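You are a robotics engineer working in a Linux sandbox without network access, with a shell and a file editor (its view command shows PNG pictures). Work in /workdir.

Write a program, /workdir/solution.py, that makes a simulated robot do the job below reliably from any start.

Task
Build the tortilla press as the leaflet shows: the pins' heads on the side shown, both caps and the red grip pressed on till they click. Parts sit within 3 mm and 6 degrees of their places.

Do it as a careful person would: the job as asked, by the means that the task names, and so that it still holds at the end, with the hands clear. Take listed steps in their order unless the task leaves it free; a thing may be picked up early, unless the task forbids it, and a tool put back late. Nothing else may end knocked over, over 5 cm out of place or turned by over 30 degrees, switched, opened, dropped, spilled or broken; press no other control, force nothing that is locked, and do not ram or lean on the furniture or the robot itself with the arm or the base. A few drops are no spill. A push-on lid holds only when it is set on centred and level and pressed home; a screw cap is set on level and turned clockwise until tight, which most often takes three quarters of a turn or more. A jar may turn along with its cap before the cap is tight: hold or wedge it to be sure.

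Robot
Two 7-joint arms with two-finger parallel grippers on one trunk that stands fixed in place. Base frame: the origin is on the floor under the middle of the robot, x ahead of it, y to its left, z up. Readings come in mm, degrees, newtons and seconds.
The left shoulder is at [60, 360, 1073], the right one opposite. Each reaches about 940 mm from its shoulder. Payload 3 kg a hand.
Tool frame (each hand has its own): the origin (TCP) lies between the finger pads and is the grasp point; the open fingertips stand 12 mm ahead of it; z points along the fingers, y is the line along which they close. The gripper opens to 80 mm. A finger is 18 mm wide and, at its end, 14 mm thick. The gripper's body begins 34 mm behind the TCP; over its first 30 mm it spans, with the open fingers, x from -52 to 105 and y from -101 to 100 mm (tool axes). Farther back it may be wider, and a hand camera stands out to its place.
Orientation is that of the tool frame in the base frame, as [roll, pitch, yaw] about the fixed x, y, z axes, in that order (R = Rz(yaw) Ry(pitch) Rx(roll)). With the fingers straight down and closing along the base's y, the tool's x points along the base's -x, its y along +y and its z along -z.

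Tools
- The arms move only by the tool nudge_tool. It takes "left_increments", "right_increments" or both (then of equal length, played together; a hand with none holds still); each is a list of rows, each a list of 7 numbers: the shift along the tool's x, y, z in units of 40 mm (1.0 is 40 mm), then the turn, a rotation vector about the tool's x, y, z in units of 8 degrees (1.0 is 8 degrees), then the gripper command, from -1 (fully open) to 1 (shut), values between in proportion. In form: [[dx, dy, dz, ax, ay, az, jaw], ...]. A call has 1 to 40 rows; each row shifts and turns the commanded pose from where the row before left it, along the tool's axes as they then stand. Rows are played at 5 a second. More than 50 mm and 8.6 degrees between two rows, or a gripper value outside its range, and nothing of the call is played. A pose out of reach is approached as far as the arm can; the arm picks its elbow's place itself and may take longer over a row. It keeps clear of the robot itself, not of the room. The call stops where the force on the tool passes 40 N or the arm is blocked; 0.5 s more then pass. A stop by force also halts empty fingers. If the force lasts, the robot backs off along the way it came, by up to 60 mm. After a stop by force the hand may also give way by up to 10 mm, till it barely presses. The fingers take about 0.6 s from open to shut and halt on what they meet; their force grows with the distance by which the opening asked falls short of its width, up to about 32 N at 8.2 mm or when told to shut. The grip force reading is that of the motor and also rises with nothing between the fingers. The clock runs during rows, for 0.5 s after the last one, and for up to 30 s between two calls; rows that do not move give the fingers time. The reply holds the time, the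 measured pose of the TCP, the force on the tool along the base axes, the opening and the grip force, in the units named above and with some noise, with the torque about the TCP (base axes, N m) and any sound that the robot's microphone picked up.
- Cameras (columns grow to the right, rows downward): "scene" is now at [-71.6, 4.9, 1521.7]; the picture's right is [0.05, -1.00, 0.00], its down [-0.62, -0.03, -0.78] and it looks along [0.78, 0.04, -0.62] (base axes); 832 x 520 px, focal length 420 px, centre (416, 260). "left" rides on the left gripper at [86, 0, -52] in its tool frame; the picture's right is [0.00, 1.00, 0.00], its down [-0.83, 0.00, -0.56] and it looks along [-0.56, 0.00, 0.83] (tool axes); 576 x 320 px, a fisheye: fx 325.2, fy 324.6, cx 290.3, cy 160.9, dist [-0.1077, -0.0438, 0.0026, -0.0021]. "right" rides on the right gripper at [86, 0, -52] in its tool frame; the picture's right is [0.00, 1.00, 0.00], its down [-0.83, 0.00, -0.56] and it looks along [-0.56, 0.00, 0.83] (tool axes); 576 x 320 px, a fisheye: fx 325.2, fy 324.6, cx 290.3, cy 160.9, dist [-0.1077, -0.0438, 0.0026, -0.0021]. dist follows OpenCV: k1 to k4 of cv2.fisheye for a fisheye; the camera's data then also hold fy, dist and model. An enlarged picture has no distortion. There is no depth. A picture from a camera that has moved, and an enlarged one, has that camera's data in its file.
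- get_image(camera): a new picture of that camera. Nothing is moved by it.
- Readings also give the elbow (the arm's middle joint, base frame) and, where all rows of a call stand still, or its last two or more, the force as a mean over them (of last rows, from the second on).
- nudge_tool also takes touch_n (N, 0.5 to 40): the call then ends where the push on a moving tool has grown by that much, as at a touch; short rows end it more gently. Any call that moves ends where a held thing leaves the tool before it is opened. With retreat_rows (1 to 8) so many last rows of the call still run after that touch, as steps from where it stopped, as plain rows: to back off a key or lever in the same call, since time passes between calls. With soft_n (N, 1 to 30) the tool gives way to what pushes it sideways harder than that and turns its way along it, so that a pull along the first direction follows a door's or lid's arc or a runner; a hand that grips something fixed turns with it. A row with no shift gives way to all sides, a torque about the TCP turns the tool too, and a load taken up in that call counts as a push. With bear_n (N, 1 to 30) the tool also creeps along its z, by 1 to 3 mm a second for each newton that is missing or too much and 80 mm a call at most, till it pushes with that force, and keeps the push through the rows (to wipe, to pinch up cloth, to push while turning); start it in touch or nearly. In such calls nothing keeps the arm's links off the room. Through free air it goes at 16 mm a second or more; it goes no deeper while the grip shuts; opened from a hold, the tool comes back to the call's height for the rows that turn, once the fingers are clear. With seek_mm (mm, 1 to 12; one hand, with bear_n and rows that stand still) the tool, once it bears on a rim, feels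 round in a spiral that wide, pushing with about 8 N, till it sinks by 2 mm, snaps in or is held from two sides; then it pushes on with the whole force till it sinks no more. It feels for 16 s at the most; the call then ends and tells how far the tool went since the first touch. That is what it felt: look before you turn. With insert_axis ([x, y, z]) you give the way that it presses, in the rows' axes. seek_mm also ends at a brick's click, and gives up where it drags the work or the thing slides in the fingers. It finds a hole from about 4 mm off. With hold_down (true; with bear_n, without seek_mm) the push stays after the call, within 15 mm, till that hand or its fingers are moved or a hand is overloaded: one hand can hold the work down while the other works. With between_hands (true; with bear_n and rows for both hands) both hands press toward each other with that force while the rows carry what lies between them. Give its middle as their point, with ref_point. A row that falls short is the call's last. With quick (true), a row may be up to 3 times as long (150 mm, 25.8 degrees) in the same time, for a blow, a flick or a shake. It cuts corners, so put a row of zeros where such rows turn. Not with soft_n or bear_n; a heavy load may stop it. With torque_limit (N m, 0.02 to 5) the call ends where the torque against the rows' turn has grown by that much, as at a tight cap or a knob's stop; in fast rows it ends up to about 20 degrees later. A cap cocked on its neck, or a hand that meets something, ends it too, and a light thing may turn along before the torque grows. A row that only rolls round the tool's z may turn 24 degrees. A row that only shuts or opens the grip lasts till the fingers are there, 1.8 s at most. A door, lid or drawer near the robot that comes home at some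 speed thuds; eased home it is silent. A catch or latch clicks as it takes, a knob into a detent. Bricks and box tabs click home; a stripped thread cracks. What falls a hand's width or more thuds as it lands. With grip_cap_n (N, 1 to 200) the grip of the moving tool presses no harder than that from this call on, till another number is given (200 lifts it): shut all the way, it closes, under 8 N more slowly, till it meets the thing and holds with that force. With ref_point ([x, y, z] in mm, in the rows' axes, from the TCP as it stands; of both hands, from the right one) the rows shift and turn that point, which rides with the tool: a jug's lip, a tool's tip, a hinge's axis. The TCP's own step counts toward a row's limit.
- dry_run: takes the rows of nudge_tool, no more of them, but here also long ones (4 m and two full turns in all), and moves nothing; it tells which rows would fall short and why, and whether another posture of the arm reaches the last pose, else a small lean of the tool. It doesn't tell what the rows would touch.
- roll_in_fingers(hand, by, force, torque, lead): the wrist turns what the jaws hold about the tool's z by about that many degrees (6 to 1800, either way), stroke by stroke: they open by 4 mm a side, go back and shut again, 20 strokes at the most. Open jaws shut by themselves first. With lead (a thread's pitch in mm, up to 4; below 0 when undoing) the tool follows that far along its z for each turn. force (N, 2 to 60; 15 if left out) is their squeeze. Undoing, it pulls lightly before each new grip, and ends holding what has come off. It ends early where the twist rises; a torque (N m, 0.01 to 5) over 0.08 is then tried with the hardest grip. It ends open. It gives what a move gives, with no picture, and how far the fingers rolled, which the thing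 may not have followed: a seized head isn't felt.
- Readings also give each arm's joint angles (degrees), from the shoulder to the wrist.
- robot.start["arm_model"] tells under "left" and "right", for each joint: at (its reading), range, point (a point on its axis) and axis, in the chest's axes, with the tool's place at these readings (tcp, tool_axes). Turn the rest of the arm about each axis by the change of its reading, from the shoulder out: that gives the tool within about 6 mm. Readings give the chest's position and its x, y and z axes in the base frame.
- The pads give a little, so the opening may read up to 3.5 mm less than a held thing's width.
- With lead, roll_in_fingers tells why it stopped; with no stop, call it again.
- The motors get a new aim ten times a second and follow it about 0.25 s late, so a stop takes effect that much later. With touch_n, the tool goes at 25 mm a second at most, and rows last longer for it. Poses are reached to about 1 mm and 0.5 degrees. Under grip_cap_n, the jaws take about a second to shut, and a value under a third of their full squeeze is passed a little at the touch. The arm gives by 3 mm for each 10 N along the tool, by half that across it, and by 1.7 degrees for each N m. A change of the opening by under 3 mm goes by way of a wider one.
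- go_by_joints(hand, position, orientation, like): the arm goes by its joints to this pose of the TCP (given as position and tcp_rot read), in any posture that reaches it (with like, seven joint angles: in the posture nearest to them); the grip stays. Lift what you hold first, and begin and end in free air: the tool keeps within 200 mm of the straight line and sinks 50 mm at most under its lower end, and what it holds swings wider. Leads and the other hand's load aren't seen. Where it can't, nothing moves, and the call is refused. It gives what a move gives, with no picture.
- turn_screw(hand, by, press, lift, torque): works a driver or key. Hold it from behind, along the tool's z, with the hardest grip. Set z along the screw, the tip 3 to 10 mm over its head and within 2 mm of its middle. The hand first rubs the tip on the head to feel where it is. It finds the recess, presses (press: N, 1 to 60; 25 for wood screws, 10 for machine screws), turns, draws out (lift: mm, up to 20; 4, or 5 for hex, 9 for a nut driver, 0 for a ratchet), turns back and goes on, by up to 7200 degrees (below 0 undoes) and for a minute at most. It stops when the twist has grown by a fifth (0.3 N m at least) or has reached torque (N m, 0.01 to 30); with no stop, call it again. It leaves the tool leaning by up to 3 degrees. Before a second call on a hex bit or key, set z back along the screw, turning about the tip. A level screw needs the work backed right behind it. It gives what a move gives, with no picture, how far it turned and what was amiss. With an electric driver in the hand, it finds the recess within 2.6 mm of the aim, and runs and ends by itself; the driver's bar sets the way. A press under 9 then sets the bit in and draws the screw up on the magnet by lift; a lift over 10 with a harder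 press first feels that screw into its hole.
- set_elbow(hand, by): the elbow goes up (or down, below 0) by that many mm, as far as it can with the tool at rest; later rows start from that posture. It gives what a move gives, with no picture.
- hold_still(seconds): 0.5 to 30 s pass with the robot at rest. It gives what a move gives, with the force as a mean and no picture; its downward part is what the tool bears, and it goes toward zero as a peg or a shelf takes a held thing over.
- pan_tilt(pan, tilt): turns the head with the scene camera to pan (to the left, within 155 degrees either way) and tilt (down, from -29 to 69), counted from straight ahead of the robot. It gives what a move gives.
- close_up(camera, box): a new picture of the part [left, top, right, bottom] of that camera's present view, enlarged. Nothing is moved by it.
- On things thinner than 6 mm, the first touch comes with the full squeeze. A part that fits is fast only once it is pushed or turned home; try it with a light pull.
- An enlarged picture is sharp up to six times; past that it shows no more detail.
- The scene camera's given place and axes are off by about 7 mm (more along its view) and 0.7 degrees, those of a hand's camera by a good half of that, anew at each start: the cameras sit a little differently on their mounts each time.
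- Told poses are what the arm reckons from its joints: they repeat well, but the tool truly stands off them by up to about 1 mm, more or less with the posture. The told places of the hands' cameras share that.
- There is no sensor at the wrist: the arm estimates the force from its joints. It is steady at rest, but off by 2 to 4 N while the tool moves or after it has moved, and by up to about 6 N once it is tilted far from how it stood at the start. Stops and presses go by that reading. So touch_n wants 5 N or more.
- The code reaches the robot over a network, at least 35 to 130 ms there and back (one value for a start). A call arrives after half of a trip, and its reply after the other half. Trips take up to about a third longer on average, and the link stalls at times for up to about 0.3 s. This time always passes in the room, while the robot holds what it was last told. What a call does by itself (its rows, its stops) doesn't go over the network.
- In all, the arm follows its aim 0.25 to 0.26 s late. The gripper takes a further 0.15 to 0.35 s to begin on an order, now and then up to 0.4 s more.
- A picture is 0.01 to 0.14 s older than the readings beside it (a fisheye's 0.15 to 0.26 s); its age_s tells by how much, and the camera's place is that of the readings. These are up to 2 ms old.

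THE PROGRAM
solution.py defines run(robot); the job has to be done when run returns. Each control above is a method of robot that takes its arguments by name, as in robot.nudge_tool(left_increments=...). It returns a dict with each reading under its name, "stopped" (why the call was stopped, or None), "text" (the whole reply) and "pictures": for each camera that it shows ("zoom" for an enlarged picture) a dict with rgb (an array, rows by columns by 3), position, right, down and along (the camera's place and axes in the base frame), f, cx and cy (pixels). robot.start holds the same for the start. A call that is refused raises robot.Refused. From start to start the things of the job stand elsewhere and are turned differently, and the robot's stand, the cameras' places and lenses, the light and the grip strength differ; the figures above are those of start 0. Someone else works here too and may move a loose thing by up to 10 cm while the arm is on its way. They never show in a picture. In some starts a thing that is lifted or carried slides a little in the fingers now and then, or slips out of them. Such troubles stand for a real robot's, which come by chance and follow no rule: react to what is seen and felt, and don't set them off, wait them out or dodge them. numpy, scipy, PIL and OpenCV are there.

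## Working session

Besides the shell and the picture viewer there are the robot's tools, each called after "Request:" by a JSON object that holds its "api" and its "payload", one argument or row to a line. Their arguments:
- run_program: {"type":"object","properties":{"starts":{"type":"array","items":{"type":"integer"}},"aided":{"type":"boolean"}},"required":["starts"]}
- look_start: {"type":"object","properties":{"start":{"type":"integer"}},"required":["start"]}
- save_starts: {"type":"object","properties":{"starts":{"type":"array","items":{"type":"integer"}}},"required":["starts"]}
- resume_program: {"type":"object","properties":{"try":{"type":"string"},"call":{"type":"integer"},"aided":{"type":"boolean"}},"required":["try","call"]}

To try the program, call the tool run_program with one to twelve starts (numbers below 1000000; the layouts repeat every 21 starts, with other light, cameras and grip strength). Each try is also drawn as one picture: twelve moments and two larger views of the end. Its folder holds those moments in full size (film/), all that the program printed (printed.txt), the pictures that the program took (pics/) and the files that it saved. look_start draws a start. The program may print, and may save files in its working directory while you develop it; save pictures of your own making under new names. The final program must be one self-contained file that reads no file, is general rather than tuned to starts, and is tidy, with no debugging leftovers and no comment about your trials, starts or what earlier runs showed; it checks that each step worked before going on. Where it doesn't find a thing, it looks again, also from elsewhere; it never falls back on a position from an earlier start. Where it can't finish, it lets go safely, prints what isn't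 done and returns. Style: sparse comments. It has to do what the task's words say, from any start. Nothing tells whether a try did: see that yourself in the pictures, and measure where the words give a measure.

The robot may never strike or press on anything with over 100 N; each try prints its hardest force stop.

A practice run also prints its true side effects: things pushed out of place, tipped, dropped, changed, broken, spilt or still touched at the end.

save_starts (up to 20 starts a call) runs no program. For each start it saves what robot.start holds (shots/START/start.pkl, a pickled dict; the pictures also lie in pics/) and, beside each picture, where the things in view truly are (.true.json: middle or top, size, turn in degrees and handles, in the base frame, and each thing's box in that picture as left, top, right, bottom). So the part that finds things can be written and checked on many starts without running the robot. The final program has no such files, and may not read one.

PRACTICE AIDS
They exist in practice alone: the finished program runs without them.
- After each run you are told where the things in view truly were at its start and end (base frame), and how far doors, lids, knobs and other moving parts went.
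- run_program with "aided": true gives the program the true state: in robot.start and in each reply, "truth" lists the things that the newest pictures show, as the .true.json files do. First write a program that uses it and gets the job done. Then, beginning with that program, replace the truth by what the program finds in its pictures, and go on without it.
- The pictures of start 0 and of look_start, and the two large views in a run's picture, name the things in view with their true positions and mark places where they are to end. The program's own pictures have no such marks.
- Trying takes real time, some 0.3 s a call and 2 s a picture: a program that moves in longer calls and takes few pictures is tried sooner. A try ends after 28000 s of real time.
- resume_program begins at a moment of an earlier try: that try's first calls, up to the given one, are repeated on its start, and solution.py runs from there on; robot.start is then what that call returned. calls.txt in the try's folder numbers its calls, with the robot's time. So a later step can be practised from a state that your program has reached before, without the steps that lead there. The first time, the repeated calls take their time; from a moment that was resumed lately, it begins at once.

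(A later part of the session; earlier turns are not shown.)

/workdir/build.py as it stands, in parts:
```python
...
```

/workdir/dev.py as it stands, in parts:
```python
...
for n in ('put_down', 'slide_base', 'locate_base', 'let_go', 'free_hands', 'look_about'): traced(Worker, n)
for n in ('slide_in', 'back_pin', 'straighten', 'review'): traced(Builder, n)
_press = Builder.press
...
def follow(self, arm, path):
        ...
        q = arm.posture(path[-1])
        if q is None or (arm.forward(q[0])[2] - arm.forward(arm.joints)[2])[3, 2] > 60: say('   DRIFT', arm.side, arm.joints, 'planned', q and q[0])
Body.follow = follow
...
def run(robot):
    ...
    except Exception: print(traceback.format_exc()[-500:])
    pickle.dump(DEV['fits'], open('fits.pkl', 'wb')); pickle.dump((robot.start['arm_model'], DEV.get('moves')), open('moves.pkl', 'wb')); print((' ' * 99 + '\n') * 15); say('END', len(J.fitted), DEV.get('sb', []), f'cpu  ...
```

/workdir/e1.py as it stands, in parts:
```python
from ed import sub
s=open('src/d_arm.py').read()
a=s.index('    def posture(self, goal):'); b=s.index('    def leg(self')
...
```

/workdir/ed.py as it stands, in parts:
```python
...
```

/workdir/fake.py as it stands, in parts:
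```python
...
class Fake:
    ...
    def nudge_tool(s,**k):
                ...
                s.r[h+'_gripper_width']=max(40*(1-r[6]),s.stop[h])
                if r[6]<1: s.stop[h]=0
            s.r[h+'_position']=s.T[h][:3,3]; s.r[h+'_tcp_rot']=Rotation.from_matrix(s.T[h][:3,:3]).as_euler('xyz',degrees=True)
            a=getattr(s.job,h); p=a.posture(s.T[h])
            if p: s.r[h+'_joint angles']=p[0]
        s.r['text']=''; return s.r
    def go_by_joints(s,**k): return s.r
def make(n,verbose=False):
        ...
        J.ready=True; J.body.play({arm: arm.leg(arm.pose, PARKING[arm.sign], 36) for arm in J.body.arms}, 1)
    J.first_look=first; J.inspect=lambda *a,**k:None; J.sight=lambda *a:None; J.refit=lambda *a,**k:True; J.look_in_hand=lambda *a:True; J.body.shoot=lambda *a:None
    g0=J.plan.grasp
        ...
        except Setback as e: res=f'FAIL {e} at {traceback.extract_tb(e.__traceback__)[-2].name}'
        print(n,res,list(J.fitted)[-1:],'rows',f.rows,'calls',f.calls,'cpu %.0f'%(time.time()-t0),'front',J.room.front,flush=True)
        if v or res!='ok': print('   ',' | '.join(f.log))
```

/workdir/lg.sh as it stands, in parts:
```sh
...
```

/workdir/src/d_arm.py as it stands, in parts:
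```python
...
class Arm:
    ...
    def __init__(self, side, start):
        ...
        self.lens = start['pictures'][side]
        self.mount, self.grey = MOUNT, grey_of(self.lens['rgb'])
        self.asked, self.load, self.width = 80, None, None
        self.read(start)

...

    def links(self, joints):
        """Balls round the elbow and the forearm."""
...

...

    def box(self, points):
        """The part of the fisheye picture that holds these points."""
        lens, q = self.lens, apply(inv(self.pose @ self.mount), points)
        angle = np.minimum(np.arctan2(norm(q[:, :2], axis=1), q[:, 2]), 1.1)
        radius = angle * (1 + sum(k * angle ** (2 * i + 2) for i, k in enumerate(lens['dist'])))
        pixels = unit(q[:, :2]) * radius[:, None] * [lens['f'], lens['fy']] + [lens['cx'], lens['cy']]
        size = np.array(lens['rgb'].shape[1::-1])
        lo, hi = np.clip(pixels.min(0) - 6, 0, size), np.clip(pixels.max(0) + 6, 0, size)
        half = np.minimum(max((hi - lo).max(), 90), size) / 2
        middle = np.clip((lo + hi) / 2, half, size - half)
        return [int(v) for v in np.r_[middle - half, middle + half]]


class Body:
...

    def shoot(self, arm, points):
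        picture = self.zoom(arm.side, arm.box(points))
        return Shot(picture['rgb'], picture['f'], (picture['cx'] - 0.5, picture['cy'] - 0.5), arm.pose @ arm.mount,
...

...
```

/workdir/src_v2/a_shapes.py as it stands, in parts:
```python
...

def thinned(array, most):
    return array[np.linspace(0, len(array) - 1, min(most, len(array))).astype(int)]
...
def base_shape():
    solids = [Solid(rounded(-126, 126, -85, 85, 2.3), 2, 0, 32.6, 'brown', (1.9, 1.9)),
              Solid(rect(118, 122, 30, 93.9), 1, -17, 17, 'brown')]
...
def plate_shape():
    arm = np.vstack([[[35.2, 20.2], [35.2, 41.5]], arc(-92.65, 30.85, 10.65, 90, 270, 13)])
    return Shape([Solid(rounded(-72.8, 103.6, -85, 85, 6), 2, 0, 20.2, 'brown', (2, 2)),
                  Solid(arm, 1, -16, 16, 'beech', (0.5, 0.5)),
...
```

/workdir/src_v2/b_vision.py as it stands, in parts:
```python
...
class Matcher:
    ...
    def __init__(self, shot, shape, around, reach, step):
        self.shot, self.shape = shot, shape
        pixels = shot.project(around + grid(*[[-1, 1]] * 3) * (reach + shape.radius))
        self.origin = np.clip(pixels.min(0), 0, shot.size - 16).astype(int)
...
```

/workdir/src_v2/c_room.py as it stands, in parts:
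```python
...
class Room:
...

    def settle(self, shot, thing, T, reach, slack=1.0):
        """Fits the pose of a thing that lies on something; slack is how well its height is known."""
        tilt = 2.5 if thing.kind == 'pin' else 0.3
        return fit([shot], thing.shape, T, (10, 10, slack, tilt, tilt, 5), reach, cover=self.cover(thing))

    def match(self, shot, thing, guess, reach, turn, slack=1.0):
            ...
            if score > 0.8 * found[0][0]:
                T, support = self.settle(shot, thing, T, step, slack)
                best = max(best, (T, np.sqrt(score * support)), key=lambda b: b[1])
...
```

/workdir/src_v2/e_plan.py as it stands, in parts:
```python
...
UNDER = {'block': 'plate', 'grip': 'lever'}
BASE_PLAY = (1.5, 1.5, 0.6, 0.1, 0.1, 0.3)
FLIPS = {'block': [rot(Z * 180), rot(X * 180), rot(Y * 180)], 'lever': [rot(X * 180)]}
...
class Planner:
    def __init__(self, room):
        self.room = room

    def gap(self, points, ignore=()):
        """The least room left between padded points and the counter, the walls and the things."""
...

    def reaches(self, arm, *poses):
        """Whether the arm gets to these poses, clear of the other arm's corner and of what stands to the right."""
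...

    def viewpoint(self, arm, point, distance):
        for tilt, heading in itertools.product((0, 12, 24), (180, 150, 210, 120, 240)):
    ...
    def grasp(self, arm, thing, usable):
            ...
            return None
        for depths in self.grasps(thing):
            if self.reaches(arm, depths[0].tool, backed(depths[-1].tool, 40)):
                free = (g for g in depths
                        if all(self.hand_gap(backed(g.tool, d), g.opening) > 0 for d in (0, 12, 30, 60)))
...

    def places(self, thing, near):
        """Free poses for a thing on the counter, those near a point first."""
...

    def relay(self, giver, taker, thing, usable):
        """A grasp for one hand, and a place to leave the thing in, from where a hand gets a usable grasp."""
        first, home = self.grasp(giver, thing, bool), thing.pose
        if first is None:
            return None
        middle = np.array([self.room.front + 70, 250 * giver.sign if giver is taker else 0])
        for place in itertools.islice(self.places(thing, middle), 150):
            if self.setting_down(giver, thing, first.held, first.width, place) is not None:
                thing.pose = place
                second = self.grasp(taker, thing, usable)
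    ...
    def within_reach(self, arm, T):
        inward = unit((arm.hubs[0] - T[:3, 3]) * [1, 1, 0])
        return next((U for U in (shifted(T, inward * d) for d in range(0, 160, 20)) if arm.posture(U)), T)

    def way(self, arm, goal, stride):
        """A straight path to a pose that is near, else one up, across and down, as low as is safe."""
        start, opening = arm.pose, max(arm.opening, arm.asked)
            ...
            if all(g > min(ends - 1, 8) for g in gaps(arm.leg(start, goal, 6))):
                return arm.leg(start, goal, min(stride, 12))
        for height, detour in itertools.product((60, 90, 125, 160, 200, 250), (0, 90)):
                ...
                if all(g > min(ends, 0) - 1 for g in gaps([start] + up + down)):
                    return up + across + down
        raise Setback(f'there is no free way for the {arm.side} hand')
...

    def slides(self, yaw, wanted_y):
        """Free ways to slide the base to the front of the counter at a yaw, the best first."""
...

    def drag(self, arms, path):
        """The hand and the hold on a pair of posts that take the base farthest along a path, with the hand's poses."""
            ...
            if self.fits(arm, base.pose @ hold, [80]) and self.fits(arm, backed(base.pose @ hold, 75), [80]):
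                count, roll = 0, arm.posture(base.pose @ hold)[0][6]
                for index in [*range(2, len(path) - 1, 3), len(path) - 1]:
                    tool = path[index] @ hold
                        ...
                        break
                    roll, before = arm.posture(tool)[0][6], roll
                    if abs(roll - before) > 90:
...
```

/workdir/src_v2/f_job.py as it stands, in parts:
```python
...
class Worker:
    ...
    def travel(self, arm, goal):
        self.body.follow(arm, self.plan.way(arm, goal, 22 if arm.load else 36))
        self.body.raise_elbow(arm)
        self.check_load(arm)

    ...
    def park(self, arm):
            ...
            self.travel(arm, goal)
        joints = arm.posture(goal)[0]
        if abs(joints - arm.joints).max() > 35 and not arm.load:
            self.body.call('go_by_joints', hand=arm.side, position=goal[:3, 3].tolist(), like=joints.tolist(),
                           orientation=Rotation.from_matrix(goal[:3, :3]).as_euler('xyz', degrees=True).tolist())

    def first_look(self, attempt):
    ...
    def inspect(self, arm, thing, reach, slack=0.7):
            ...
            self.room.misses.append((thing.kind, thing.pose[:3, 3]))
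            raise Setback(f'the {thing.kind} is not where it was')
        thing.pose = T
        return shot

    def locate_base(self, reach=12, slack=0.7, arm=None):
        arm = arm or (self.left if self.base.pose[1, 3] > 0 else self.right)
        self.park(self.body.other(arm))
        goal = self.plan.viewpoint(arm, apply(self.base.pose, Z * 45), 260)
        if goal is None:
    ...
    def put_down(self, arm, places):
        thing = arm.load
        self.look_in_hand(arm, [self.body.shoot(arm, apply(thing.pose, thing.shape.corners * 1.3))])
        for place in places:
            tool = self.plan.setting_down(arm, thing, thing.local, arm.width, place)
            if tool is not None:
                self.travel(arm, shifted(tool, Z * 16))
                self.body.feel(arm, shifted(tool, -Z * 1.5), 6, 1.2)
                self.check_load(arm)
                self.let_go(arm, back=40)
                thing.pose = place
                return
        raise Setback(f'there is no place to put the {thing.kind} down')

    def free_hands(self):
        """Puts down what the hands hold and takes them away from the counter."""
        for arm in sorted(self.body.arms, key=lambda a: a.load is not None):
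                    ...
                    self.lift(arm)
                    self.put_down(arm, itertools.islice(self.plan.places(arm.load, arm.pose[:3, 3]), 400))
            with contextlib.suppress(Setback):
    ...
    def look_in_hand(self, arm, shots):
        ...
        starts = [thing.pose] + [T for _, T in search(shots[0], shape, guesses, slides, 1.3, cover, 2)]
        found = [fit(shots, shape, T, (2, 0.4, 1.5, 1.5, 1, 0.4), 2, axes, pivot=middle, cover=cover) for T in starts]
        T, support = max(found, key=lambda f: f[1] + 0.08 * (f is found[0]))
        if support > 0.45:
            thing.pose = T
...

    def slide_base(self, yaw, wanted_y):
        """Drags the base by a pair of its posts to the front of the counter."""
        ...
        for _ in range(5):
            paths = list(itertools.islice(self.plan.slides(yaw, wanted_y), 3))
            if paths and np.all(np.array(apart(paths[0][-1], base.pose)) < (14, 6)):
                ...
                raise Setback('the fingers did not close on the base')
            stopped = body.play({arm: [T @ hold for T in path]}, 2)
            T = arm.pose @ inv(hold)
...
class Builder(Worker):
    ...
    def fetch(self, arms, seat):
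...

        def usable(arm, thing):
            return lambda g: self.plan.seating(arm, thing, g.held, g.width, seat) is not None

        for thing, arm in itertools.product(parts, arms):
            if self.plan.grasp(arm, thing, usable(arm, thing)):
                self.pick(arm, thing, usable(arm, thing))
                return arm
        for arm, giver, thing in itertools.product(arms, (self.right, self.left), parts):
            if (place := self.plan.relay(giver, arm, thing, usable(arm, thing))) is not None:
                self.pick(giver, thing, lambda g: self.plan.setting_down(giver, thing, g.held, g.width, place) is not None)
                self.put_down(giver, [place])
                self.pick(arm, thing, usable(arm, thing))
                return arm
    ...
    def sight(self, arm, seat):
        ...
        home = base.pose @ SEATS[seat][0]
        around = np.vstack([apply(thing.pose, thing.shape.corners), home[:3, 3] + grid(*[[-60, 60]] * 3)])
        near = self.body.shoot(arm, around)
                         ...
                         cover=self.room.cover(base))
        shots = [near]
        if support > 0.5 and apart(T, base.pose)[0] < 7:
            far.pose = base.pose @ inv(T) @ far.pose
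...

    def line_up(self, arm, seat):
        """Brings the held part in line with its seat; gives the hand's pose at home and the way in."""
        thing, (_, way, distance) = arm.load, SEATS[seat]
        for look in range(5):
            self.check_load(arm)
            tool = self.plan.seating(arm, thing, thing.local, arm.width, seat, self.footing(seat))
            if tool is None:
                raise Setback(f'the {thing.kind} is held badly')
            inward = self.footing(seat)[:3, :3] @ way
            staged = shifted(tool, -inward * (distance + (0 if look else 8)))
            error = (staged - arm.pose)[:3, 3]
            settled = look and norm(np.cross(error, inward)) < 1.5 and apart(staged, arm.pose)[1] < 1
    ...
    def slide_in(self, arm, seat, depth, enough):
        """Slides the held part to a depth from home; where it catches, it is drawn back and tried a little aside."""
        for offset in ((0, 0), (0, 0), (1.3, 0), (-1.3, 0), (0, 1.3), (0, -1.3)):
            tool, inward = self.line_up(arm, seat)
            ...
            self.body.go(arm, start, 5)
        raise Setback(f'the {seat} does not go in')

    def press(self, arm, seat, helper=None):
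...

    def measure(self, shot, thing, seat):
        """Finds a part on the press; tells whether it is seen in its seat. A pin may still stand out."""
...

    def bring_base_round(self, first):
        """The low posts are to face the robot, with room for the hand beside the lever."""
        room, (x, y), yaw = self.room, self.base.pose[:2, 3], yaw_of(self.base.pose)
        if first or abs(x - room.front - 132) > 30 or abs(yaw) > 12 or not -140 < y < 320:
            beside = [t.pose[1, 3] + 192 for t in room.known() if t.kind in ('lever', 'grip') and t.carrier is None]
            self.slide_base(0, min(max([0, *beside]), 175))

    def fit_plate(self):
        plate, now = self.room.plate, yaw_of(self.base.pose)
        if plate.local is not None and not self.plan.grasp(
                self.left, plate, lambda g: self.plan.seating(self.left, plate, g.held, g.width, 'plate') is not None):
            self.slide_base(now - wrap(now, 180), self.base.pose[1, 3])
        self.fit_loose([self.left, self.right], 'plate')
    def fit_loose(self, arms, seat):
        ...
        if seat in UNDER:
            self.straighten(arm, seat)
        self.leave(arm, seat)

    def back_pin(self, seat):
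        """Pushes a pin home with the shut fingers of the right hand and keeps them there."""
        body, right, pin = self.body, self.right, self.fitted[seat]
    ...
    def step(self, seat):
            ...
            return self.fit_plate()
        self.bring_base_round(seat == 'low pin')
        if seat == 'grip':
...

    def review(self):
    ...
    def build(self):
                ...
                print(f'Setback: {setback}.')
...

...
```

```bash
cd /workdir; cat > e2.py <<'E'
from ed import sub
sub('src/a_shapes.py',
("2, 0, 32.6, 'brown', (1.9, 1.9))","2, 2.4, 32.5, 'brown', (1.8, 1.8))"),
("2, 0, 20.2, 'brown', (2, 2))","2, 0, 20, 'brown', (1.4, 1.4))"),
("[[[35.2, 20.2], [35.2, 41.5]], arc(-92.65, 30.85, 10.65, 90, 270, 13)]","[[[35.2, 20], [35.2, 41.9]], arc(-92.65, 30.95, 10.95, 90, 270, 13)]"),
('''def thinned(''','''def cube(middle, half):
    return middle + grid(*[[-half, half]] * 3)


def thinned('''))
sub('src/b_vision.py',
("shot.project(around + grid(*[[-1, 1]] * 3) * (reach + shape.radius))","shot.project(cube(around, reach + shape.radius))"))
sub('src/c_room.py',
("def settle(self, shot, thing","def settle(self, shots, thing"),
("return fit([shot], thing.shape, T, (10","return fit(shots, thing.shape, T, (10"),
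("self.settle(shot, thing, T, step, slack)","self.settle([shot], thing, T, step, slack)"))
sub('src/d_arm.py',
('''    def box(self, points):
        """The part of the fisheye picture that holds these points."""
        lens, q''','''    def pixels(self, points):
        """Where points lie in the fisheye picture."""
        lens, q'''),
('''        pixels = unit(q[:, :2]) * radius[:, None] * [lens['f'], lens['fy']] + [lens['cx'], lens['cy']]
        size = np.array(lens['rgb'].shape[1::-1])
        lo, hi = np.clip(pixels.min(0) - 6, 0, size), np.clip(pixels.max(0) + 6, 0, size)
        half = np.minimum(max((hi - lo).max(), 90), size) / 2
        middle = np.clip((lo + hi) / 2, half, size - half)
''','''        return unit(q[:, :2]) * radius[:, None] * [lens['f'], lens['fy']] + [lens['cx'], lens['cy']]

    def sees(self, point):
        return np.all(abs(self.pixels([point]) - self.size / 2) < self.size / 2)

    def box(self, points, widest):
        """The part of the picture that holds these points."""
        pixels = self.pixels(points)
        lo, hi = np.clip(pixels.min(0) - 6, 0, self.size), np.clip(pixels.max(0) + 6, 0, self.size)
        half = np.minimum(np.clip((hi - lo).max(), 90, widest), self.size) / 2
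        middle = np.clip((lo + hi) / 2, half, self.size - half)
'''),
("        self.mount, self.grey = MOUNT, grey_of(self.lens['rgb'])\n","        self.mount, self.grey = MOUNT, grey_of(self.lens['rgb'])\n        self.size = np.array(self.lens['rgb'].shape[1::-1])\n"),
('''    def shoot(self, arm, points):
        picture = self.zoom(arm.side, arm.box(points))''','''    def shoot(self, arm, points, widest=np.inf):
        picture = self.zoom(arm.side, arm.box(points, widest))'''))

s=open('src/e_plan.py').read()
a=s.index('    def reaches(self'); b=s.index('    def viewpoint(')
s=s[:a]+'''    def link_gap(self, arm, joints):
        """The room that the elbow and the forearm keep from what stands to the right of the counter."""
        balls = arm.links(joints)
        out = balls[:, :2] * [-1, 1] + [self.room.front - 220, 45 - self.room.right]
        return (np.where(out.min(1) > 0, norm(out, axis=1), out.max(1)) - balls[:, 3]).min()

    def postures(self, arm, T):
        """The postures for a pose that keep the arm clear, the one with the highest elbow first."""
        for inward in (0, 15, 30, 45):
            if (joints := arm.posture(T, inward)) is None:
                return
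            if self.link_gap(arm, joints) > (18 if arm.load else 25):
                yield joints

    def reaches(self, arm, *poses):
        """Whether the arm gets to these poses. While a grasp is still to be chosen, some reach is kept in reserve."""
        for T in poses:
            if arm.sign * T[1, 3] < arm.sign * PARKING[-arm.sign][1, 3] + 100:
                return False
            joints = next(self.postures(arm, T), None)
            if joints is None or (joints[3] < self.bend and not arm.load):
                return False
        return True

    def fits(self, arm, tool, openings, ignore=()):
        least = -0.5 if arm.load else 0
        return self.reaches(arm, tool) and all(self.hand_gap(tool, o, ignore=ignore) > least for o in openings)

    def better_posture(self, arm, rise, path):
        """A posture to take between two paths, if the arm would else come near the furniture or end awkwardly."""
        def sound(postures):
            return all(self.link_gap(arm, j) > 12 and arm.spare(j) > 3 for j in postures)

        ahead, ends = arm.track(arm.joints, rise + path)[len(rise):], list(self.postures(arm, (rise + path)[-1]))
        if not path or not ends or (sound(ahead) and self.link_gap(arm, ahead[-1]) > 20
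                                    and norm(arm.elbow(ahead[-1]) - arm.elbow(ends[0])) < 90):
            return None
        backward = (arm.track(end, path[::-1] + ([arm.pose] + rise)[-1:]) for end in ends)
        return next((postures[-1] for postures in backward if sound(postures)), None)

'''+s[b:]
a=s.index('    def slides(self'); b=s.index('    def drag(')
s=s[:a]+'''    def slides(self, wanted_y):
        """Free ways to slide the base to the front of the counter and square to it, the best first."""
        start = self.room.base.pose
        (x, y), now = start[:2, 3], yaw_of(start)
        front, yaw = self.room.front + BERTH, now - wrap(now, 180)
        margin = min(9, self.slide_gap([start]) - 2)

        def line(*stops):
            return [level(*(a[:2] + (b[:2] - a[:2]) * s), start[2, 3], a[2] + (b[2] - a[2]) * s)
                    for a, b in zip(np.array(stops), np.array(stops)[1:])
                    for s in np.linspace(0, 1, int(max(norm(b[:2] - a[:2]) / 5, abs(b[2] - a[2]) / 2)) + 2)[1:]]

        for end_y in sorted(wanted_y + spread(130, 10), key=lambda v: abs(v - wanted_y - 1)):
            if self.slide_gap([level(front, end_y, start[2, 3], yaw)]) > 12:
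                for via in ([], [(front, y, yaw)], [(x, end_y, yaw)]):
                    path = line((x, y, now), *via, (front, end_y, yaw))
                    if self.slide_gap(path[::3]) > margin:
                        yield path

'''+s[b:]
open('src/e_plan.py','w').write(s)
sub('src/e_plan.py',
('''        self.room = room

    def gap''','''        self.room, self.bend = room, 50

    def gap'''),
("BASE_PLAY = (","BERTH = 140\nBASE_PLAY = ("),
("for d in range(0, 160, 20)) if arm.posture(U)), T)","for d in range(0, 160, 20))\n                     if arm.posture(U) is not None), T)"),
('''"""A straight path to a pose that is near, else one up, across and down, as low as is safe."""''','''"""A straight path to a pose that is near, else one up and then across and down, as low as is safe."""'''),
("return arm.leg(start, goal, min(stride, 12))","return arm.leg(start, goal, min(stride, 12)), []"),
("return up + across + down","return up, across + down"),
("count, roll = 0, arm.posture(base.pose @ hold)[0][6]","count, roll = 0, arm.posture(base.pose @ hold)[6]"),
("roll, before = arm.posture(tool)[0][6], roll","roll, before = arm.posture(tool)[6], roll"),
("[*range(2, len(path) - 1, 3), len(path) - 1]","[*range(4, len(path) - 1, 5), len(path) - 1]"),
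('''    def relay(self, giver''','''    def dropping(self, arm, place):
        """A pose of the hand that brings what it holds, however that lies, close above a place; or None."""
        points = np.vstack([hand_points(arm.width)[:, :3], apply(arm.load.local, arm.load.shape.skin)])
        for heading in (180, 90, 270, 0):
            R = pointing(heading)
            tool = frame([*(place[:3, 3] - R @ arm.load.local[:3, 3])[:2], self.room.top + 2 - (points @ R[2]).min()], R)
            if self.reaches(arm, tool, backed(tool, 50)) and self.hand_gap(tool, min(80, arm.width + 12), arm.load) > 0:
                return tool
        return None

    def relay(self, giver'''))
sub('src/d_arm.py',
('''    def links(self''','''    def elbow(self, joints):
        return self.forward(joints)[2][3]

    def links(self'''))

sub('src/f_job.py',
('''        self.body.follow(arm, self.plan.way(arm, goal, 22 if arm.load else 36))
        self.body.raise_elbow(arm)
''','''        rise, path = self.plan.way(arm, goal, 22 if arm.load else 36)
        if (joints := self.plan.better_posture(arm, rise, path)) is not None:
            if rise:
                self.body.follow(arm, rise)
            self.body.swing_elbow(arm, joints)
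            rise = []
        self.body.follow(arm, rise + path)
'''),
('''        joints = arm.posture(goal)[0]
        if abs(joints - arm.joints).max() > 35 and not arm.load:
            self.body.call('go_by_joints', hand=arm.side, position=goal[:3, 3].tolist(), like=joints.tolist(),
                           orientation=Rotation.from_matrix(goal[:3, :3]).as_euler('xyz', degrees=True).tolist())
''','''        joints = arm.posture(goal)
        if norm(arm.elbow(joints) - arm.elbow(arm.joints)) > 90:
            self.body.swing_elbow(arm, joints)
'''),
('''            raise Setback(f'the {thing.kind} is not where it was')
        thing.pose = T
''','''            raise Setback(f'the {thing.kind} is not where it was')
        if thing.shape.radius > 100:
            ends = apply(T, thing.shape.centre + np.outer([-0.85, 0.85], X * thing.shape.hi[0]))
            details = [self.body.shoot(arm, cube(end, 36), 260) for end in ends if arm.sees(end)]
            T = self.room.settle([shot] + details, thing, T, 1.5, slack)[0]
        thing.pose = T
'''),
("apply(self.base.pose, Z * 45), 260)","self.base.pose[:3, 3] + [-18, 0, 45], 260)"),
('''        self.look_in_hand(arm, [self.body.shoot(arm, apply(thing.pose, thing.shape.corners * 1.3))])
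        for place in places:
            tool = self.plan.setting_down(arm, thing, thing.local, arm.width, place)
            if tool is not None:
                self.travel(arm, shifted(tool, Z * 16))
                self.body.feel(arm, shifted(tool, -Z * 1.5), 6, 1.2)
                self.check_load(arm)
                self.let_go(arm, back=40)
                thing.pose = place
                return
        raise Setback(f'there is no place to put the {thing.kind} down')
''','''        self.look_in_hand(arm, [self.body.shoot(arm, apply(thing.pose, thing.shape.corners * 1.3))])
        neat = ((self.plan.setting_down(arm, thing, thing.local, arm.width, place), place) for place in places)
        anyhow = ((self.plan.dropping(arm, place), None) for place in places[::8])
        tool, place = next((way for way in itertools.chain(neat, anyhow) if way[0] is not None), (None, None))
        if tool is None:
            raise Setback(f'there is no place to put the {thing.kind} down')
        self.travel(arm, shifted(tool, Z * 16))
        self.body.feel(arm, shifted(tool, -Z * 1.5), 6, 1.2)
        self.check_load(arm)
        self.let_go(arm, back=40)
        thing.pose = place
        if place is None:
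            raise Setback(f'the {thing.kind} could not be put down level')
'''),
("self.put_down(arm, itertools.islice(self.plan.places(arm.load, arm.pose[:3, 3]), 400))","self.put_down(arm, list(itertools.islice(self.plan.places(arm.load, arm.pose[:3, 3]), 300)))"),
('''        found = [fit(shots, shape, T, (2, 0.4, 1.5, 1.5, 1, 0.4), 2, axes, pivot=middle, cover=cover) for T in starts]
        T, support = max(found, key=lambda f: f[1] + 0.08 * (f is found[0]))
''','''        play = (2, 0.4, 1.5, 1.5 if shape.period else 0.02, 1, 0.4)
        found = [fit(shots, shape, T, play, 2, axes, pivot=middle, cover=cover) for T in starts]
        T, support = max(found, key=lambda f: f[1] + 0.1 * (f is found[0]))
'''),
("def slide_base(self, yaw, wanted_y):","def slide_base(self, wanted_y):"),
("self.plan.slides(yaw, wanted_y)","self.plan.slides(wanted_y)"),
("stopped = body.play({arm: [T @ hold for T in path]}, 2)","stopped = body.play({arm: [T @ hold for T in path]}, 2, touch_n=28)"),
("home[:3, 3] + grid(*[[-60, 60]] * 3)])","cube(home[:3, 3], 60)])"),
('''        shots = [near]
''','''        shots = [near] if near.f > 450 else [self.body.shoot(arm, apply(thing.pose, thing.shape.corners * 1.3), 300), near]
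'''),
("for offset in ((0, 0), (0, 0), (1.3, 0), (-1.3, 0), (0, 1.3), (0, -1.3)):","for offset in ((0, 0), (0, 0), (0, 1.4), (0, -1.4), (1.3, 0), (-1.3, 0), (0, 2.8), (0, -2.8)):"),
('''        raise Setback(f'the {seat} does not go in')
''','''        if seat == 'high pin':
            self.fitted.pop('lever').attach(None)
        raise Setback(f'the {seat} does not go in')
'''),
('''            inward = self.footing(seat)[:3, :3] @ way
''','''            inward = self.footing(seat)[:3, :3] @ way
            tool = shifted(tool, self.base.pose[:3, 0] * AIM_OFF.get(seat, 0))
'''),
('''    def measure(self''','''    def butt_lever(self, arm):
        """Brings the lever's hole in line with the posts' by touching the stop behind them."""
        along, aimed = self.base.pose[:3, 0], shifted(arm.pose, -self.base.pose[:3, 0] * AIM_OFF['lever'])
        touched = self.body.feel(arm, shifted(aimed, along * 6 + Z * 0.5), 6, 0.6)
        self.body.go(arm, shifted(arm.pose, -along * 1.8) if touched else aimed)
        arm.load.pose = shifted(arm.load.pose, along * (SEATS['lever'][0] - inv(self.base.pose) @ arm.load.pose)[0, 3])

    def measure(self'''),
('''        """The low posts are to face the robot, with room for the hand beside the lever."""
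        room, (x, y), yaw = self.room, self.base.pose[:2, 3], yaw_of(self.base.pose)
        if first or abs(x - room.front - 132) > 30 or abs(yaw) > 12 or not -140 < y < 320:
            beside = [t.pose[1, 3] + 192 for t in room.known() if t.kind in ('lever', 'grip') and t.carrier is None]
            self.slide_base(0, min(max([0, *beside]), 175))
''','''        """The base is to stand in reach of both hands, with room for one of them beside the lever."""
        room, (x, y), yaw = self.room, self.base.pose[:2, 3], yaw_of(self.base.pose)
        if first or abs(x - room.front - BERTH) > 30 or abs(wrap(yaw, 180)) > 12 or not -140 < y < 320:
            beside = [t.pose[1, 3] + 192 for t in room.known() if t.kind in ('lever', 'grip') and t.carrier is None]
            self.slide_base(min(max([0, *beside]), 175))
'''),
("def bring_base_round(self","def bring_base_near(self"),("self.bring_base_round(","self.bring_base_near("),
("plate, now = self.room.plate, yaw_of(self.base.pose)","plate = self.room.plate"),
("self.slide_base(now - wrap(now, 180), self.base.pose[1, 3])","self.slide_base(self.base.pose[1, 3])"),
('''            self.straighten(arm, seat)
        self.leave(arm, seat)
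''','''            self.straighten(arm, seat)
        if seat == 'lever':
            self.butt_lever(arm)
        self.leave(arm, seat)
'''))
s=open('src/f_job.py').read()
a=s.index('    def back_pin('); b=s.index('    def review(')
s=s[:a]+'''    def back_pin(self, arm, seat):
        """Pushes a pin home with the shut fingers of a hand and keeps them there."""
        body, pin = self.body, self.fitted[seat]
        out = Y * (12 + max(0, -self.error(pin, seat)[0][1]))
        head = apply(SEATS[seat][0], X * -48.5)
        holds = [frame(head - R @ (-8, 0, 11), R) for R in (pointing(-90, 30, -arm.sign * a) for a in (15, 25, 5, 35))]
        hold = next((h for h in holds if self.plan.fits(arm, self.base.pose @ shifted(h, -out), [0])), None)
        if hold is None:
            raise Setback('the head of the pin is out of reach')
        arm.asked = 80
        self.travel(arm, backed(self.base.pose @ shifted(hold, -out), 60))
        self.refit(body.shoot(arm, cube(apply(self.base.pose, head), 70)), self.base, (2, 2, 0.6, 0.1, 0.1, 0.5))
        body.set_jaws(arm, 0)
        before = self.base.pose @ shifted(hold, -out)
        body.trim(arm, backed(before, 25))
        if body.feel(arm, before, 8, 2):
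            raise Setback('the fingers met something on their way to the pin')
        body.feel(arm, self.base.pose @ shifted(hold, Y), 6, 0.7)
        if (inv(self.base.pose) @ arm.pose - hold)[1, 3] < -7:
            raise Setback('the pin does not go home')
        pin.local = shifted(pin.local, -Y * self.error(pin, seat)[0][1])

    def fit_cap(self, seat):
        across = self.base.pose[:3, 1]
        arm, helper = self.body.arms[::1 if across[1] > 0 else -1]
        self.fetch([arm], seat)
        self.travel(arm, shifted(self.aim(arm, seat), across * 50))
        self.back_pin(helper, seat.replace('cap', 'pin'))
        self.press(arm, seat, helper)
        self.body.go(helper, backed(shifted(helper.pose, -across * 8), 40), 6)
        self.park(helper)
        self.leave(arm, seat)

    def fit_grip(self):
        arm = self.fetch([self.right, self.left], 'grip')
        self.press(arm, 'grip')
        self.straighten(arm, 'grip')
        self.leave(arm, 'grip')

    def step(self, seat):
        if seat == 'plate':
            return self.fit_plate()
        self.bring_base_near(seat == 'low pin')
        if seat == 'grip':
            return self.fit_grip()
        if seat.endswith('cap'):
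            return self.fit_cap(seat)
        self.fit_loose([self.left, self.right] if seat == 'block' else [self.right, self.left], seat)

'''+s[b:]
open('src/f_job.py','w').write(s)
sub('src/f_job.py',
('''    def line_up(self''','''    def aim(self, arm, seat):
        """The pose of the hand when the part that it holds is home."""
        tool = self.plan.seating(arm, arm.load, arm.load.local, arm.width, seat, self.footing(seat))
        if tool is None:
            raise Setback(f'the {arm.load.kind} is held badly')
        return shifted(tool, self.base.pose[:3, 0] * AIM_OFF.get(seat, 0))

    def line_up(self'''),
('''        thing, (_, way, distance) = arm.load, SEATS[seat]
        for look''','''        _, way, distance = SEATS[seat]
        for look'''),
('''            tool = self.plan.seating(arm, thing, thing.local, arm.width, seat, self.footing(seat))
            if tool is None:
                raise Setback(f'the {thing.kind} is held badly')
            inward = self.footing(seat)[:3, :3] @ way
            tool = shifted(tool, self.base.pose[:3, 0] * AIM_OFF.get(seat, 0))
''','''            tool, inward = self.aim(arm, seat), self.footing(seat)[:3, :3] @ way
'''),
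('''                setbacks, in_a_row = setbacks + 1, in_a_row + 1
''','''                setbacks, in_a_row = setbacks + 1, in_a_row + 1
            self.plan.bend = 50 - 7 * np.clip(in_a_row - 1, 0, 2)
'''))
sub('src/e_plan.py',("BERTH = 140\n","AIM_OFF = {'plate': 0.5, 'lever': -2}\nBERTH = 140\n"))
sub('dev.py',
('''        if q is None or (arm.forward(q[0])[2] - arm.forward(arm.joints)[2])[3, 2] > 60: say('   DRIFT', arm.side, arm.joints, 'planned', q and q[0])''',
'''        g = DEV['job'].plan.link_gap(arm, arm.joints) if DEV['job'].room.right else 99
        if q is None or norm(arm.elbow(q) - arm.elbow(arm.joints)) > 110 or g < 15: say('   DRIFT', arm.side, arm.joints, 'planned', q, f'gap {g:.0f}')'''),
("print((' ' * 99 + '\\n') * 15); ","print(('.' * 99 + '\\n') * 15); "),
("'straighten', 'review'","'straighten', 'review', 'butt_lever'"))
sub('fake.py',
('''                if r[6]<1: s.stop[h]=0
''','''                if r[6]<1: s.stop[h]=0
                a=getattr(s.job,h); q=s.r[h+'_joint angles']=a.track(np.array(s.r[h+'_joint angles']),[s.T[h]])[0]
                if s.job.room.right: s.worst=np.minimum(s.worst,[s.job.plan.link_gap(a,q),a.spare(q),q[3]])
'''),
('''            a=getattr(s.job,h); p=a.posture(s.T[h])
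            if p: s.r[h+'_joint angles']=p[0]
''',''),
("    def go_by_joints(s,**k): return s.r","    worst=[999]*3; swings=0\n    def go_by_joints(s,hand,like,**k): s.r[hand+'_joint angles']=np.array(like); s.swings+=1; return s.r"),
("'front',J.room.front,","'front',J.room.front,'gap/spare/j4',np.round(f.worst),'swings',f.swings,"),
("    J.sight=lambda","    J.sight=lambda") if False else ("J.body.shoot=lambda *a:None","J.body.shoot=lambda *a:None; J.butt_lever=lambda a:None"))
E
python3 e2.py && python3 fake.py 2>&1 | cut -c1-700
```

```text
Still running in the background as job /tmp/bash_jobs.1000/a0c025e62ec4 (pid 4590).
```

```bash
cat /tmp/bash_jobs.1000/a0c025e62ec4/stdout /tmp/bash_jobs.1000/a0c025e62ec4/stderr; kill -- -$(cat /tmp/bash_jobs.1000/a0c025e62ec4/pid); cd /workdir; timeout 100 python3 fake.py -v 1 0
```

```text
1 ok ['grip'] rows 1938 calls 180 cpu 7 front 498.0 gap/spare/j4 [62.  6. 53.] swings 2
```

```bash
cd /workdir; cat > e3.py <<'E'
from ed import sub
sub('src/e_plan.py',
('''        for depths in self.grasps(thing):
            if self.reaches(arm, depths[0].tool, backed(depths[-1].tool, 40)):
''','''        for depths in self.grasps(thing):
            if usable(depths[-1]) and self.reaches(arm, depths[0].tool, backed(depths[-1].tool, 40)):
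'''),
('''    def places(self''','''    def good_for(self, arm, thing, seat):
        """A test whether a grasp lets the hand bring a thing to a seat."""
        answers = {}

        def usable(grasp):
            key = tuple(np.round(grasp.held[:3] * [20, 20, 20, 1]).ravel())
            if key not in answers:
                answers[key] = self.seating(arm, thing, grasp.held, grasp.width, seat) is not None
            return answers[key]
        return usable

    def places(self'''),
('''        first, home = self.grasp(giver, thing, bool), thing.pose
        if first is None:
            return None
''','''        first, home = self.grasp(giver, thing, bool), thing.pose
        thing.pose = stances(thing.kind)[0]
        hopeful = first and any(usable(depths[-1]) for depths in self.grasps(thing))
        thing.pose = home
        if not hopeful:
            return None
'''))
sub('src/f_job.py',
('''
        def usable(arm, thing):
            return lambda g: self.plan.seating(arm, thing, g.held, g.width, seat) is not None

        for thing, arm in itertools.product(parts, arms):
            if self.plan.grasp(arm, thing, usable(arm, thing)):
                self.pick(arm, thing, usable(arm, thing))
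''','''        usable = {(arm, thing): self.plan.good_for(arm, thing, seat) for arm in arms for thing in parts}
        for thing, arm in itertools.product(parts, arms):
            if self.plan.grasp(arm, thing, usable[arm, thing]):
                self.pick(arm, thing, usable[arm, thing])
'''),
("self.plan.relay(giver, arm, thing, usable(arm, thing))","self.plan.relay(giver, arm, thing, usable[arm, thing])"),
('''                self.put_down(giver, [place])
                self.pick(arm, thing, usable(arm, thing))''','''                self.put_down(giver, [place])
                self.pick(arm, thing, usable[arm, thing])'''),
('''        if plate.local is not None and not self.plan.grasp(
                self.left, plate, lambda g: self.plan.seating(self.left, plate, g.held, g.width, 'plate') is not None):
''','''        if plate.local is not None and not self.plan.grasp(self.left, plate, self.plan.good_for(self.left, plate, 'plate')):
'''))
E
python3 e3.py; cat > prof.py <<'E'
import sys,cProfile,pstats,signal
n=int(sys.argv[1]); sys.argv=['x']
from fake import *
J,f=make(n)
def h(*a): raise KeyboardInterrupt
signal.signal(signal.SIGALRM,h); signal.alarm(90)
p=cProfile.Profile(); p.enable()
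try:
    J.first_look(0)
    for s in SEATS: t=time.time(); J.step(s); print(s,round(time.time()-t))
except BaseException as e: print(repr(e), traceback.format_exc()[-900:])
p.disable(); print(' | '.join(f.log)); pstats.Stats(p).sort_stats('cumtime').print_stats(16)
E
python3 prof.py 0 | cut -c1-900
```

```text
plate 1
Setback('there is no way to bring the pin to its place') Traceback (most recent call last):
  File "/workdir/prof.py", line 10, in <module>
    for s in SEATS: t=time.time(); J.step(s); print(s,round(time.time()-t))
                                   ~~~~~~^^^
  File "sol", line 1757, in step
  File "sol", line 1702, in fit_loose
  File "sol", line 1535, in fetch
fake.Setback: there is no way to bring the pin to its place

l:plate32@132,227,34 h178 t-6 l-0 | ->h-2 t-6 l-0 | r:hold h-2 t-0 l0 | -> base 140,21,180
         8656567 function calls (8655004 primitive calls) in 10.750 seconds

   Ordered by: cumulative time
   List reduced from 342 to 16 due to restriction <16>

   ncalls  tottime  percall  cumtime  percall filename:lineno(function)
        2    0.000    0.000   10.716    5.358 sol:1749(step)
        2    0.000    0.000   10.227    5.114 sol:1701(fit_loose)
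        2    0.000    0.000    9.857    4.929 sol:1519(fetch)
      740    0.017    0.000    9.445    0.013 sol:1130(usable)
      730    0.044    0.000    9.434    0.013 sol:1101(seating)
     3079    0.010    0.000    9.317    0.003 sol:1044(fits)
3154/3150    0.003    0.000    6.745    0.002 {built-in method builtins.next}
     4660    0.010    0.000    6.672    0.001 sol:1026(postures)
     3104    0.014    0.000    6.647    0.002 sol:1034(reaches)
     3201    0.094    0.000    6.457    0.002 sol:762(posture)
        8    0.000    0.000    6.338    0.792 sol:1169(relay)
        6    0.000    0.000    6.284    1.047 {built-in method builtins.any}
      484    0.003    0.000    6.284    0.013 sol:1173(<genexpr>)
    23904    0.596    0.000    6.128    0.000 sol:750(correction)
       17    0.000    0.000    3.433    0.202 /workdir/fake.py:37(grasp)
       17    0.002    0.000    3.432    0.202 sol:1089(grasp)
```

```bash
cd /workdir; ./lg.sh 016_start0 33 145 190 | grep -v "^\[[0-9]* [0-9]*s\] \(leaflet\|block\|grip\|rest\|cap\|pin\|plate\|lever\|top\|fit\|measure\|error\|review\|overview\|free_hands\|inspect\|let_go\|locate\|base\)" | head -70
```

```text
[33 70s] STEP low pin cpu 8
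[33 70s] slide_base 0 21.326762564463678
[36 84s] match base 0.77 [-1.3 -0.8 -0.3] [ 0. 0.2 -0.3]
[36 84s] -> [702. -32.6 915. ] 178.2 err [-0.9 -0.7 -0. ] yaw 0 tilt 0
[38 89s] nudge 13 t8 r [595.9 -29.4 996.6] F[0. 1.6 0.3] w80.0 
[41 102s] nudge 40 r [638.2 123.2 996.6] F[-0.4 1.9 -1. ] w0.0 stopped in row 40 : the held thing left the tool; the comm
[43 106s] SETBACK the base met something
[52 120s] match base 0.72 [-6.2 0.9 2.2] [-0.1 0.3 0.6]
[52 120s] -> [688.4 62.2 914. ] 106.7 err [ 0.1 0.8 -1. ] yaw -0 tilt 0
[52 120s] STEP low pin cpu 11
[52 120s] slide_base 0 21.326762564463678
[54 127s] match base 0.78 [ 0.5 -0.6 0.8] [ 0.8 -0.4 0.3]
[54 127s] -> [689. 61.6 914.8] 107.0 err [ 0.2 -0.6 -0.2] yaw -0 tilt 0
[56 132s] nudge 12 t8 l [658.8 161.5 997.3] F[-0.9 -2.1 1.4] w80.0 
[59 143s] nudge 40 l [676. 97.9 996.3] F[-12.6 -1.2 0.9] w22.5 stopped in row 30 : the force on the tool passed its limit 
[61 148s] SETBACK the base met something
[70 163s] match base 0.77 [ 1.3 0. -0.3] [0.1 0.2 0.1]
[70 163s] -> [672.8 -0.3 915.2] 72.5 err [ 0.9 -0.5 0.2] yaw 1 tilt 0
[70 163s] STEP low pin cpu 14
[70 163s] slide_base 0 21.326762564463678
[72 167s] match base 0.83 [-0.8 1. 0.1] [-0.2 -0.1 -0.2]
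[72 167s] -> [671.9 0.6 915.3] 72.4 err [-0.1 0.6 0.3] yaw 0 tilt 0
[74 172s] nudge 13 t8 r [ 639.1 -103.7 978.5] F[ 1.6 1.1 -0.3] w79.8 
[77 183s] nudge 33 r [515.4 25.2 979.6] F[ 4. 0.8 -2.1] w69.2 stopped in row 32 : the force on the tool passed its limit
[79 187s] SETBACK the base met something
[88 201s] match base 0.78 [-0.5 0.3 0.1] [-0.1 0.3 0.2]
[88 201s] -> [617.9 48. 914.7] 11.1 err [-0.1 0.2 -0.3] yaw 0 tilt 0
[88 201s] STEP low pin cpu 17
[88 201s] slide_base 0 21.326762564463678
[90 204s] match base 0.84 [0.5 0. 0.7] [ 0. -0. -0.]
[90 204s] -> [618.3 48.1 915.4] 11.0 err [0.4 0.2 0.4] yaw 0 tilt 0
[92 209s] nudge 12 t8 l [510.8 28. 980.3] F[-1.6 0.2 2.7] w80.0 
[95 214s] nudge 6 l [518.4 26.9 979.7] F[-1.7 -2. 0.4] w67.0 stopped in row 5 : the force on the tool passed its limit a
[97 218s] SETBACK the base met something
[106 231s] match base 0.84 [-0. 0.2 -0.4] [-0. 0.3 0.3]
[106 231s] -> [624.1 45. 914.6] 7.9 err [ 0.3 0.1 -0.4] yaw -0 tilt 0
[106 231s] STEP low pin cpu 18
[106 231s] slide_base 0 21.326762564463678
[108 234s] match base 0.83 [0.4 0. 0.6] [-0. 0. -0.1]
[108 234s] -> [624.5 45.1 915.3] 7.8 err [0.6 0.2 0.3] yaw -0 tilt 0
[110 239s] nudge 12 t8 l [517.2 30.5 979.7] F[-2.1 -1.7 0.7] w79.0 
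[113 243s] nudge 5 l [518.6 29.5 979.9] F[-3.3 1.2 0.6] w66.0 stopped in row 3 : the force on the tool passed its limit a
[115 247s] SETBACK the base met something
[124 260s] match base 0.80 [-1.3 2. -0.6] [-0. 0.3 0.3]
[124 260s] -> [625.3 43.5 914.7] 6.6 err [ 0.5 0.6 -0.3] yaw -0 tilt 0
[124 260s] STEP low pin cpu 20
[124 260s] slide_base 0 21.326762564463678
[126 263s] match base 0.83 [0.4 0.3 0.5] [-0. 0. 0.]
[126 263s] -> [625.7 43.8 915.2] 6.6 err [0.9 0.9 0.2] yaw -0 tilt 0
[128 268s] nudge 12 t8 l [518.1 30.8 980.1] F[-2.5 -3.3 1.4] w78.0 
[131 273s] nudge 5 l [523.1 25.8 979.5] F[-10.5 8.6 4.4] w66.8 
[135 280s] match base 0.78 [-5.1 5.6 0.7] [ 0. -0.2 2.7]
[135 280s] -> [627.2 36.5 915.8] 5.2 err [-3.1 0.4 0.8] yaw 0 tilt 0
[137 284s] match base 0.85 [ 3.1 -0. 0.1] [-0.1 0.2 -0.1]
[137 284s] -> [630.3 36.4 915.9] 5.1 err [0.2 0.4 0.9] yaw 0 tilt 0
[139 288s] nudge 12 t8 l [521.6 26.7 980.4] F[-2. -0.6 1.4] w78.8 
[142 293s] nudge 4 l [523.7 25.1 980.2] F[-10.9 8.8 4.1] w66.8 
```

```bash
cd /workdir; cat > hook.py <<'E'
def build(self):
    body, base = self.body, self.base
    def truth():
        t = next(t for t in DEV['truth'] if t['name'] == 'press base'); return t['centre'], t['yaw']
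    def take(arm, point, heading):
        hold = frame(point, pointing(heading))
        self.park(body.other(arm)); arm.asked = 80
        self.travel(arm, backed(base.pose @ hold, 75)); self.inspect(arm, base, 10)
        body.trim(arm, backed(base.pose @ hold, 50), 1); body.feel(arm, base.pose @ hold, 8); body.shut(arm)
        return hold
    def move(arm, hold, name, fn, n, pitch=2):
        T0 = arm.pose; say(name)
        for i in range(1, n + 1):
            st = body.play({arm: arm.leg(arm.pose, fn(T0, i), 5, pitch)})
            r = DEV['reply']; body.shoot(arm, cube(base.pose[:3, 3], 60)); c, yaw = truth(); B = level(c[0], c[1], 915, yaw)
            rel = inv(B) @ arm.pose @ inv(hold)
            say('  base', c[:2], yaw, 'hand in base', (inv(B) @ arm.pose - hold)[:3, 3], 'lag', f'{wrap(yaw_of(rel), 90):.0f}', 'F', arm.force, 'M', np.array(r[arm.side + '_moment']) * 10, arm.opening, st and st[:70])
        T = arm.pose @ inv(hold); base.pose = level(*T[:2, 3], base.pose[2, 3], yaw_of(T))
    arm = self.right
    hold = take(arm, (105.2, 0, 82), 0)
    move(arm, hold, 'pull', lambda T, i: shifted(T, -X * 62), 1)
    move(arm, hold, 'side', lambda T, i: shifted(T, Y * 26 * i), 2)
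    c = base.pose[:3, 3]
    move(arm, hold, 'spin', lambda T, i: turned(T, -Z * 15 * i, c), 6)
    self.let_go(arm); self.locate_base(25)
    hold = take(arm, (-109.2, 0, 64), 180)
    c = base.pose[:3, 3]
    move(arm, hold, 'lift', lambda T, i: shifted(T, Z * 4), 1)
    move(arm, hold, 'spin', lambda T, i: turned(T, -Z * 16 * i, c), 6)
    move(arm, hold, 'lower', lambda T, i: shifted(T, -Z * 4), 1)
    self.let_go(arm); self.locate_base(25)
    hold = take(arm, (-109.2, 0, 64), 180)
    move(arm, hold, 'pull over', lambda T, i: shifted(T, -X * 40), 1)
    self.let_go(arm)
    goal = frame(base.pose[:3, 3] + [0, -150, 40], pointing(-90, 30)); body.shoot(arm, cube(base.pose[:3, 3], 60))
    self.locate_base(25)
    hold = take(arm, (-109.2, 0, 64), 180)
    move(arm, hold, 'push back', lambda T, i: shifted(T, X * 6 * i), 5)
    self.let_go(arm)
Builder.build = build
E
printf 'runs/016_start0/ck_low_pin_33.pkl\n\n' | sed 's#^runs#/workdir/runs#' > dev.cfg; python3 build.py dev.py
```

```text
(no output)
```

Request:
{"api": "resume_program", "payload": {
  "try": "016_start0",
  "call": 33,
  "aided": true
}}

```text
start 0: the program ran to its end; ended at 182 s after 65 calls; force stops 0; side effects: none; picture: runs/018_start0/film.png
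truly, at the start (base frame, mm): press base middle [703.0, -32.0, 970.0], turned 178.0 degrees; top plate middle [627.0, 227.0, 940.0], turned -2.0 degrees; pressure block middle [666.0, 412.0, 930.0], turned 157.0 degrees; press lever middle [718.0, -171.0, 926.0], turned -174.0 degrees; pivot pin middle [788.0, -319.0, 930.0], turned 62.0 degrees; pivot pin middle [838.0, -345.0, 930.0], turned 62.0 degrees; lever grip middle [742.0, -232.0, 929.0], turned -178.0 degrees; pin cap middle [580.0, -319.0, 924.0], turned -16.0 degrees; pin cap middle [551.0, -361.0, 924.0], turned 18.0 degrees; tortilla press leaflet middle [882.0, 303.0, 1048.0], turned -90.0 degrees
truly, at the end (base frame, mm): press base middle [643.0, 56.0, 970.0], turned 37.0 degrees; top plate middle [631.0, 43.0, 973.0], turned 35.0 degrees; pressure block middle [666.0, 412.0, 930.0], turned 157.0 degrees; press lever middle [718.0, -171.0, 926.0], turned -174.0 degrees; pivot pin middle [788.0, -319.0, 930.0], turned 62.0 degrees; pivot pin middle [838.0, -345.0, 930.0], turned 62.0 degrees; lever grip middle [742.0, -232.0, 929.0], turned -178.0 degrees; pin cap middle [580.0, -319.0, 924.0], turned -16.0 degrees; pin cap middle [551.0, -361.0, 924.0], turned 18.0 degrees; tortilla press leaflet middle [882.0, 303.0, 1048.0], turned -90.0 degrees; wrap drawer middle [685.0, -174.0, 756.0], slid to 0.0 (shut 0.0, open 357.0)
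truly, parts that move: wrap drawer slides from 0 (shut) to 357 (open) mm: 0 at the start, 0 to 0 on the way, 0 at the end; baking tool drawer slides from 0 (shut) to 357 (open) mm: 0 at the start, 0 to 0 on the way, 0 at the end
2.   1.9] M [-6.3  0.7 10.5] 58.5 None
[91 168s] lower
[92 169s]   nudge 1  r [574.9  -7.4 980. ] F[-3.3 -4.4  7.9] w58.2 
[93 169s]   base [643.0, 56.0] 37.0 hand in base [16.7 -9.6  1. ] lag -22 F [-3.3 -4.4  7.9] M [-0.2  2.1 12. ] 58.2 None
[93 169s] let_go right
[95 174s] locate_base 25
[97 182s] inspect left base 25 0.7
[98 182s]   match base 0.47 [-29.7  29.    0.1] [ 0.  0. 17.]
[98 182s] SETBACK the base is not where it was
J.build()
         ~~~~~~~^^
  File "<string>", line 31, in build
  File "solution.py", line 1867, in g
    r = f(self, *a, **k)
  File "solution.py", line 1375, in locate_base
    return self.inspect(arm, self.base, reach, slack)
           ~~~~~~~~~~~~^^^^^^^^^^^^^^^^^^^^^^^^^^^^^^
  File "solution.py", line 1867, in g
    r = f(self, *a, **k)
  File "solution.py", line 1359, in inspect
    raise Setback(f'the {thing.kind} is not where it was')
<run_path>.Setback: the base is not where it was

...................................................................................................
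...................................................................................................
...................................................................................................
...................................................................................................
...................................................................................................
...................................................................................................
...................................................................................................
...................................................................................................
...................................................................................................
...................................................................................................
...................................................................................................
...................................................................................................
...................................................................................................
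...................................................................................................
...................................................................................................

[98 182s] END 1 [(98, 'the base is not where it was')] cpu 2
```

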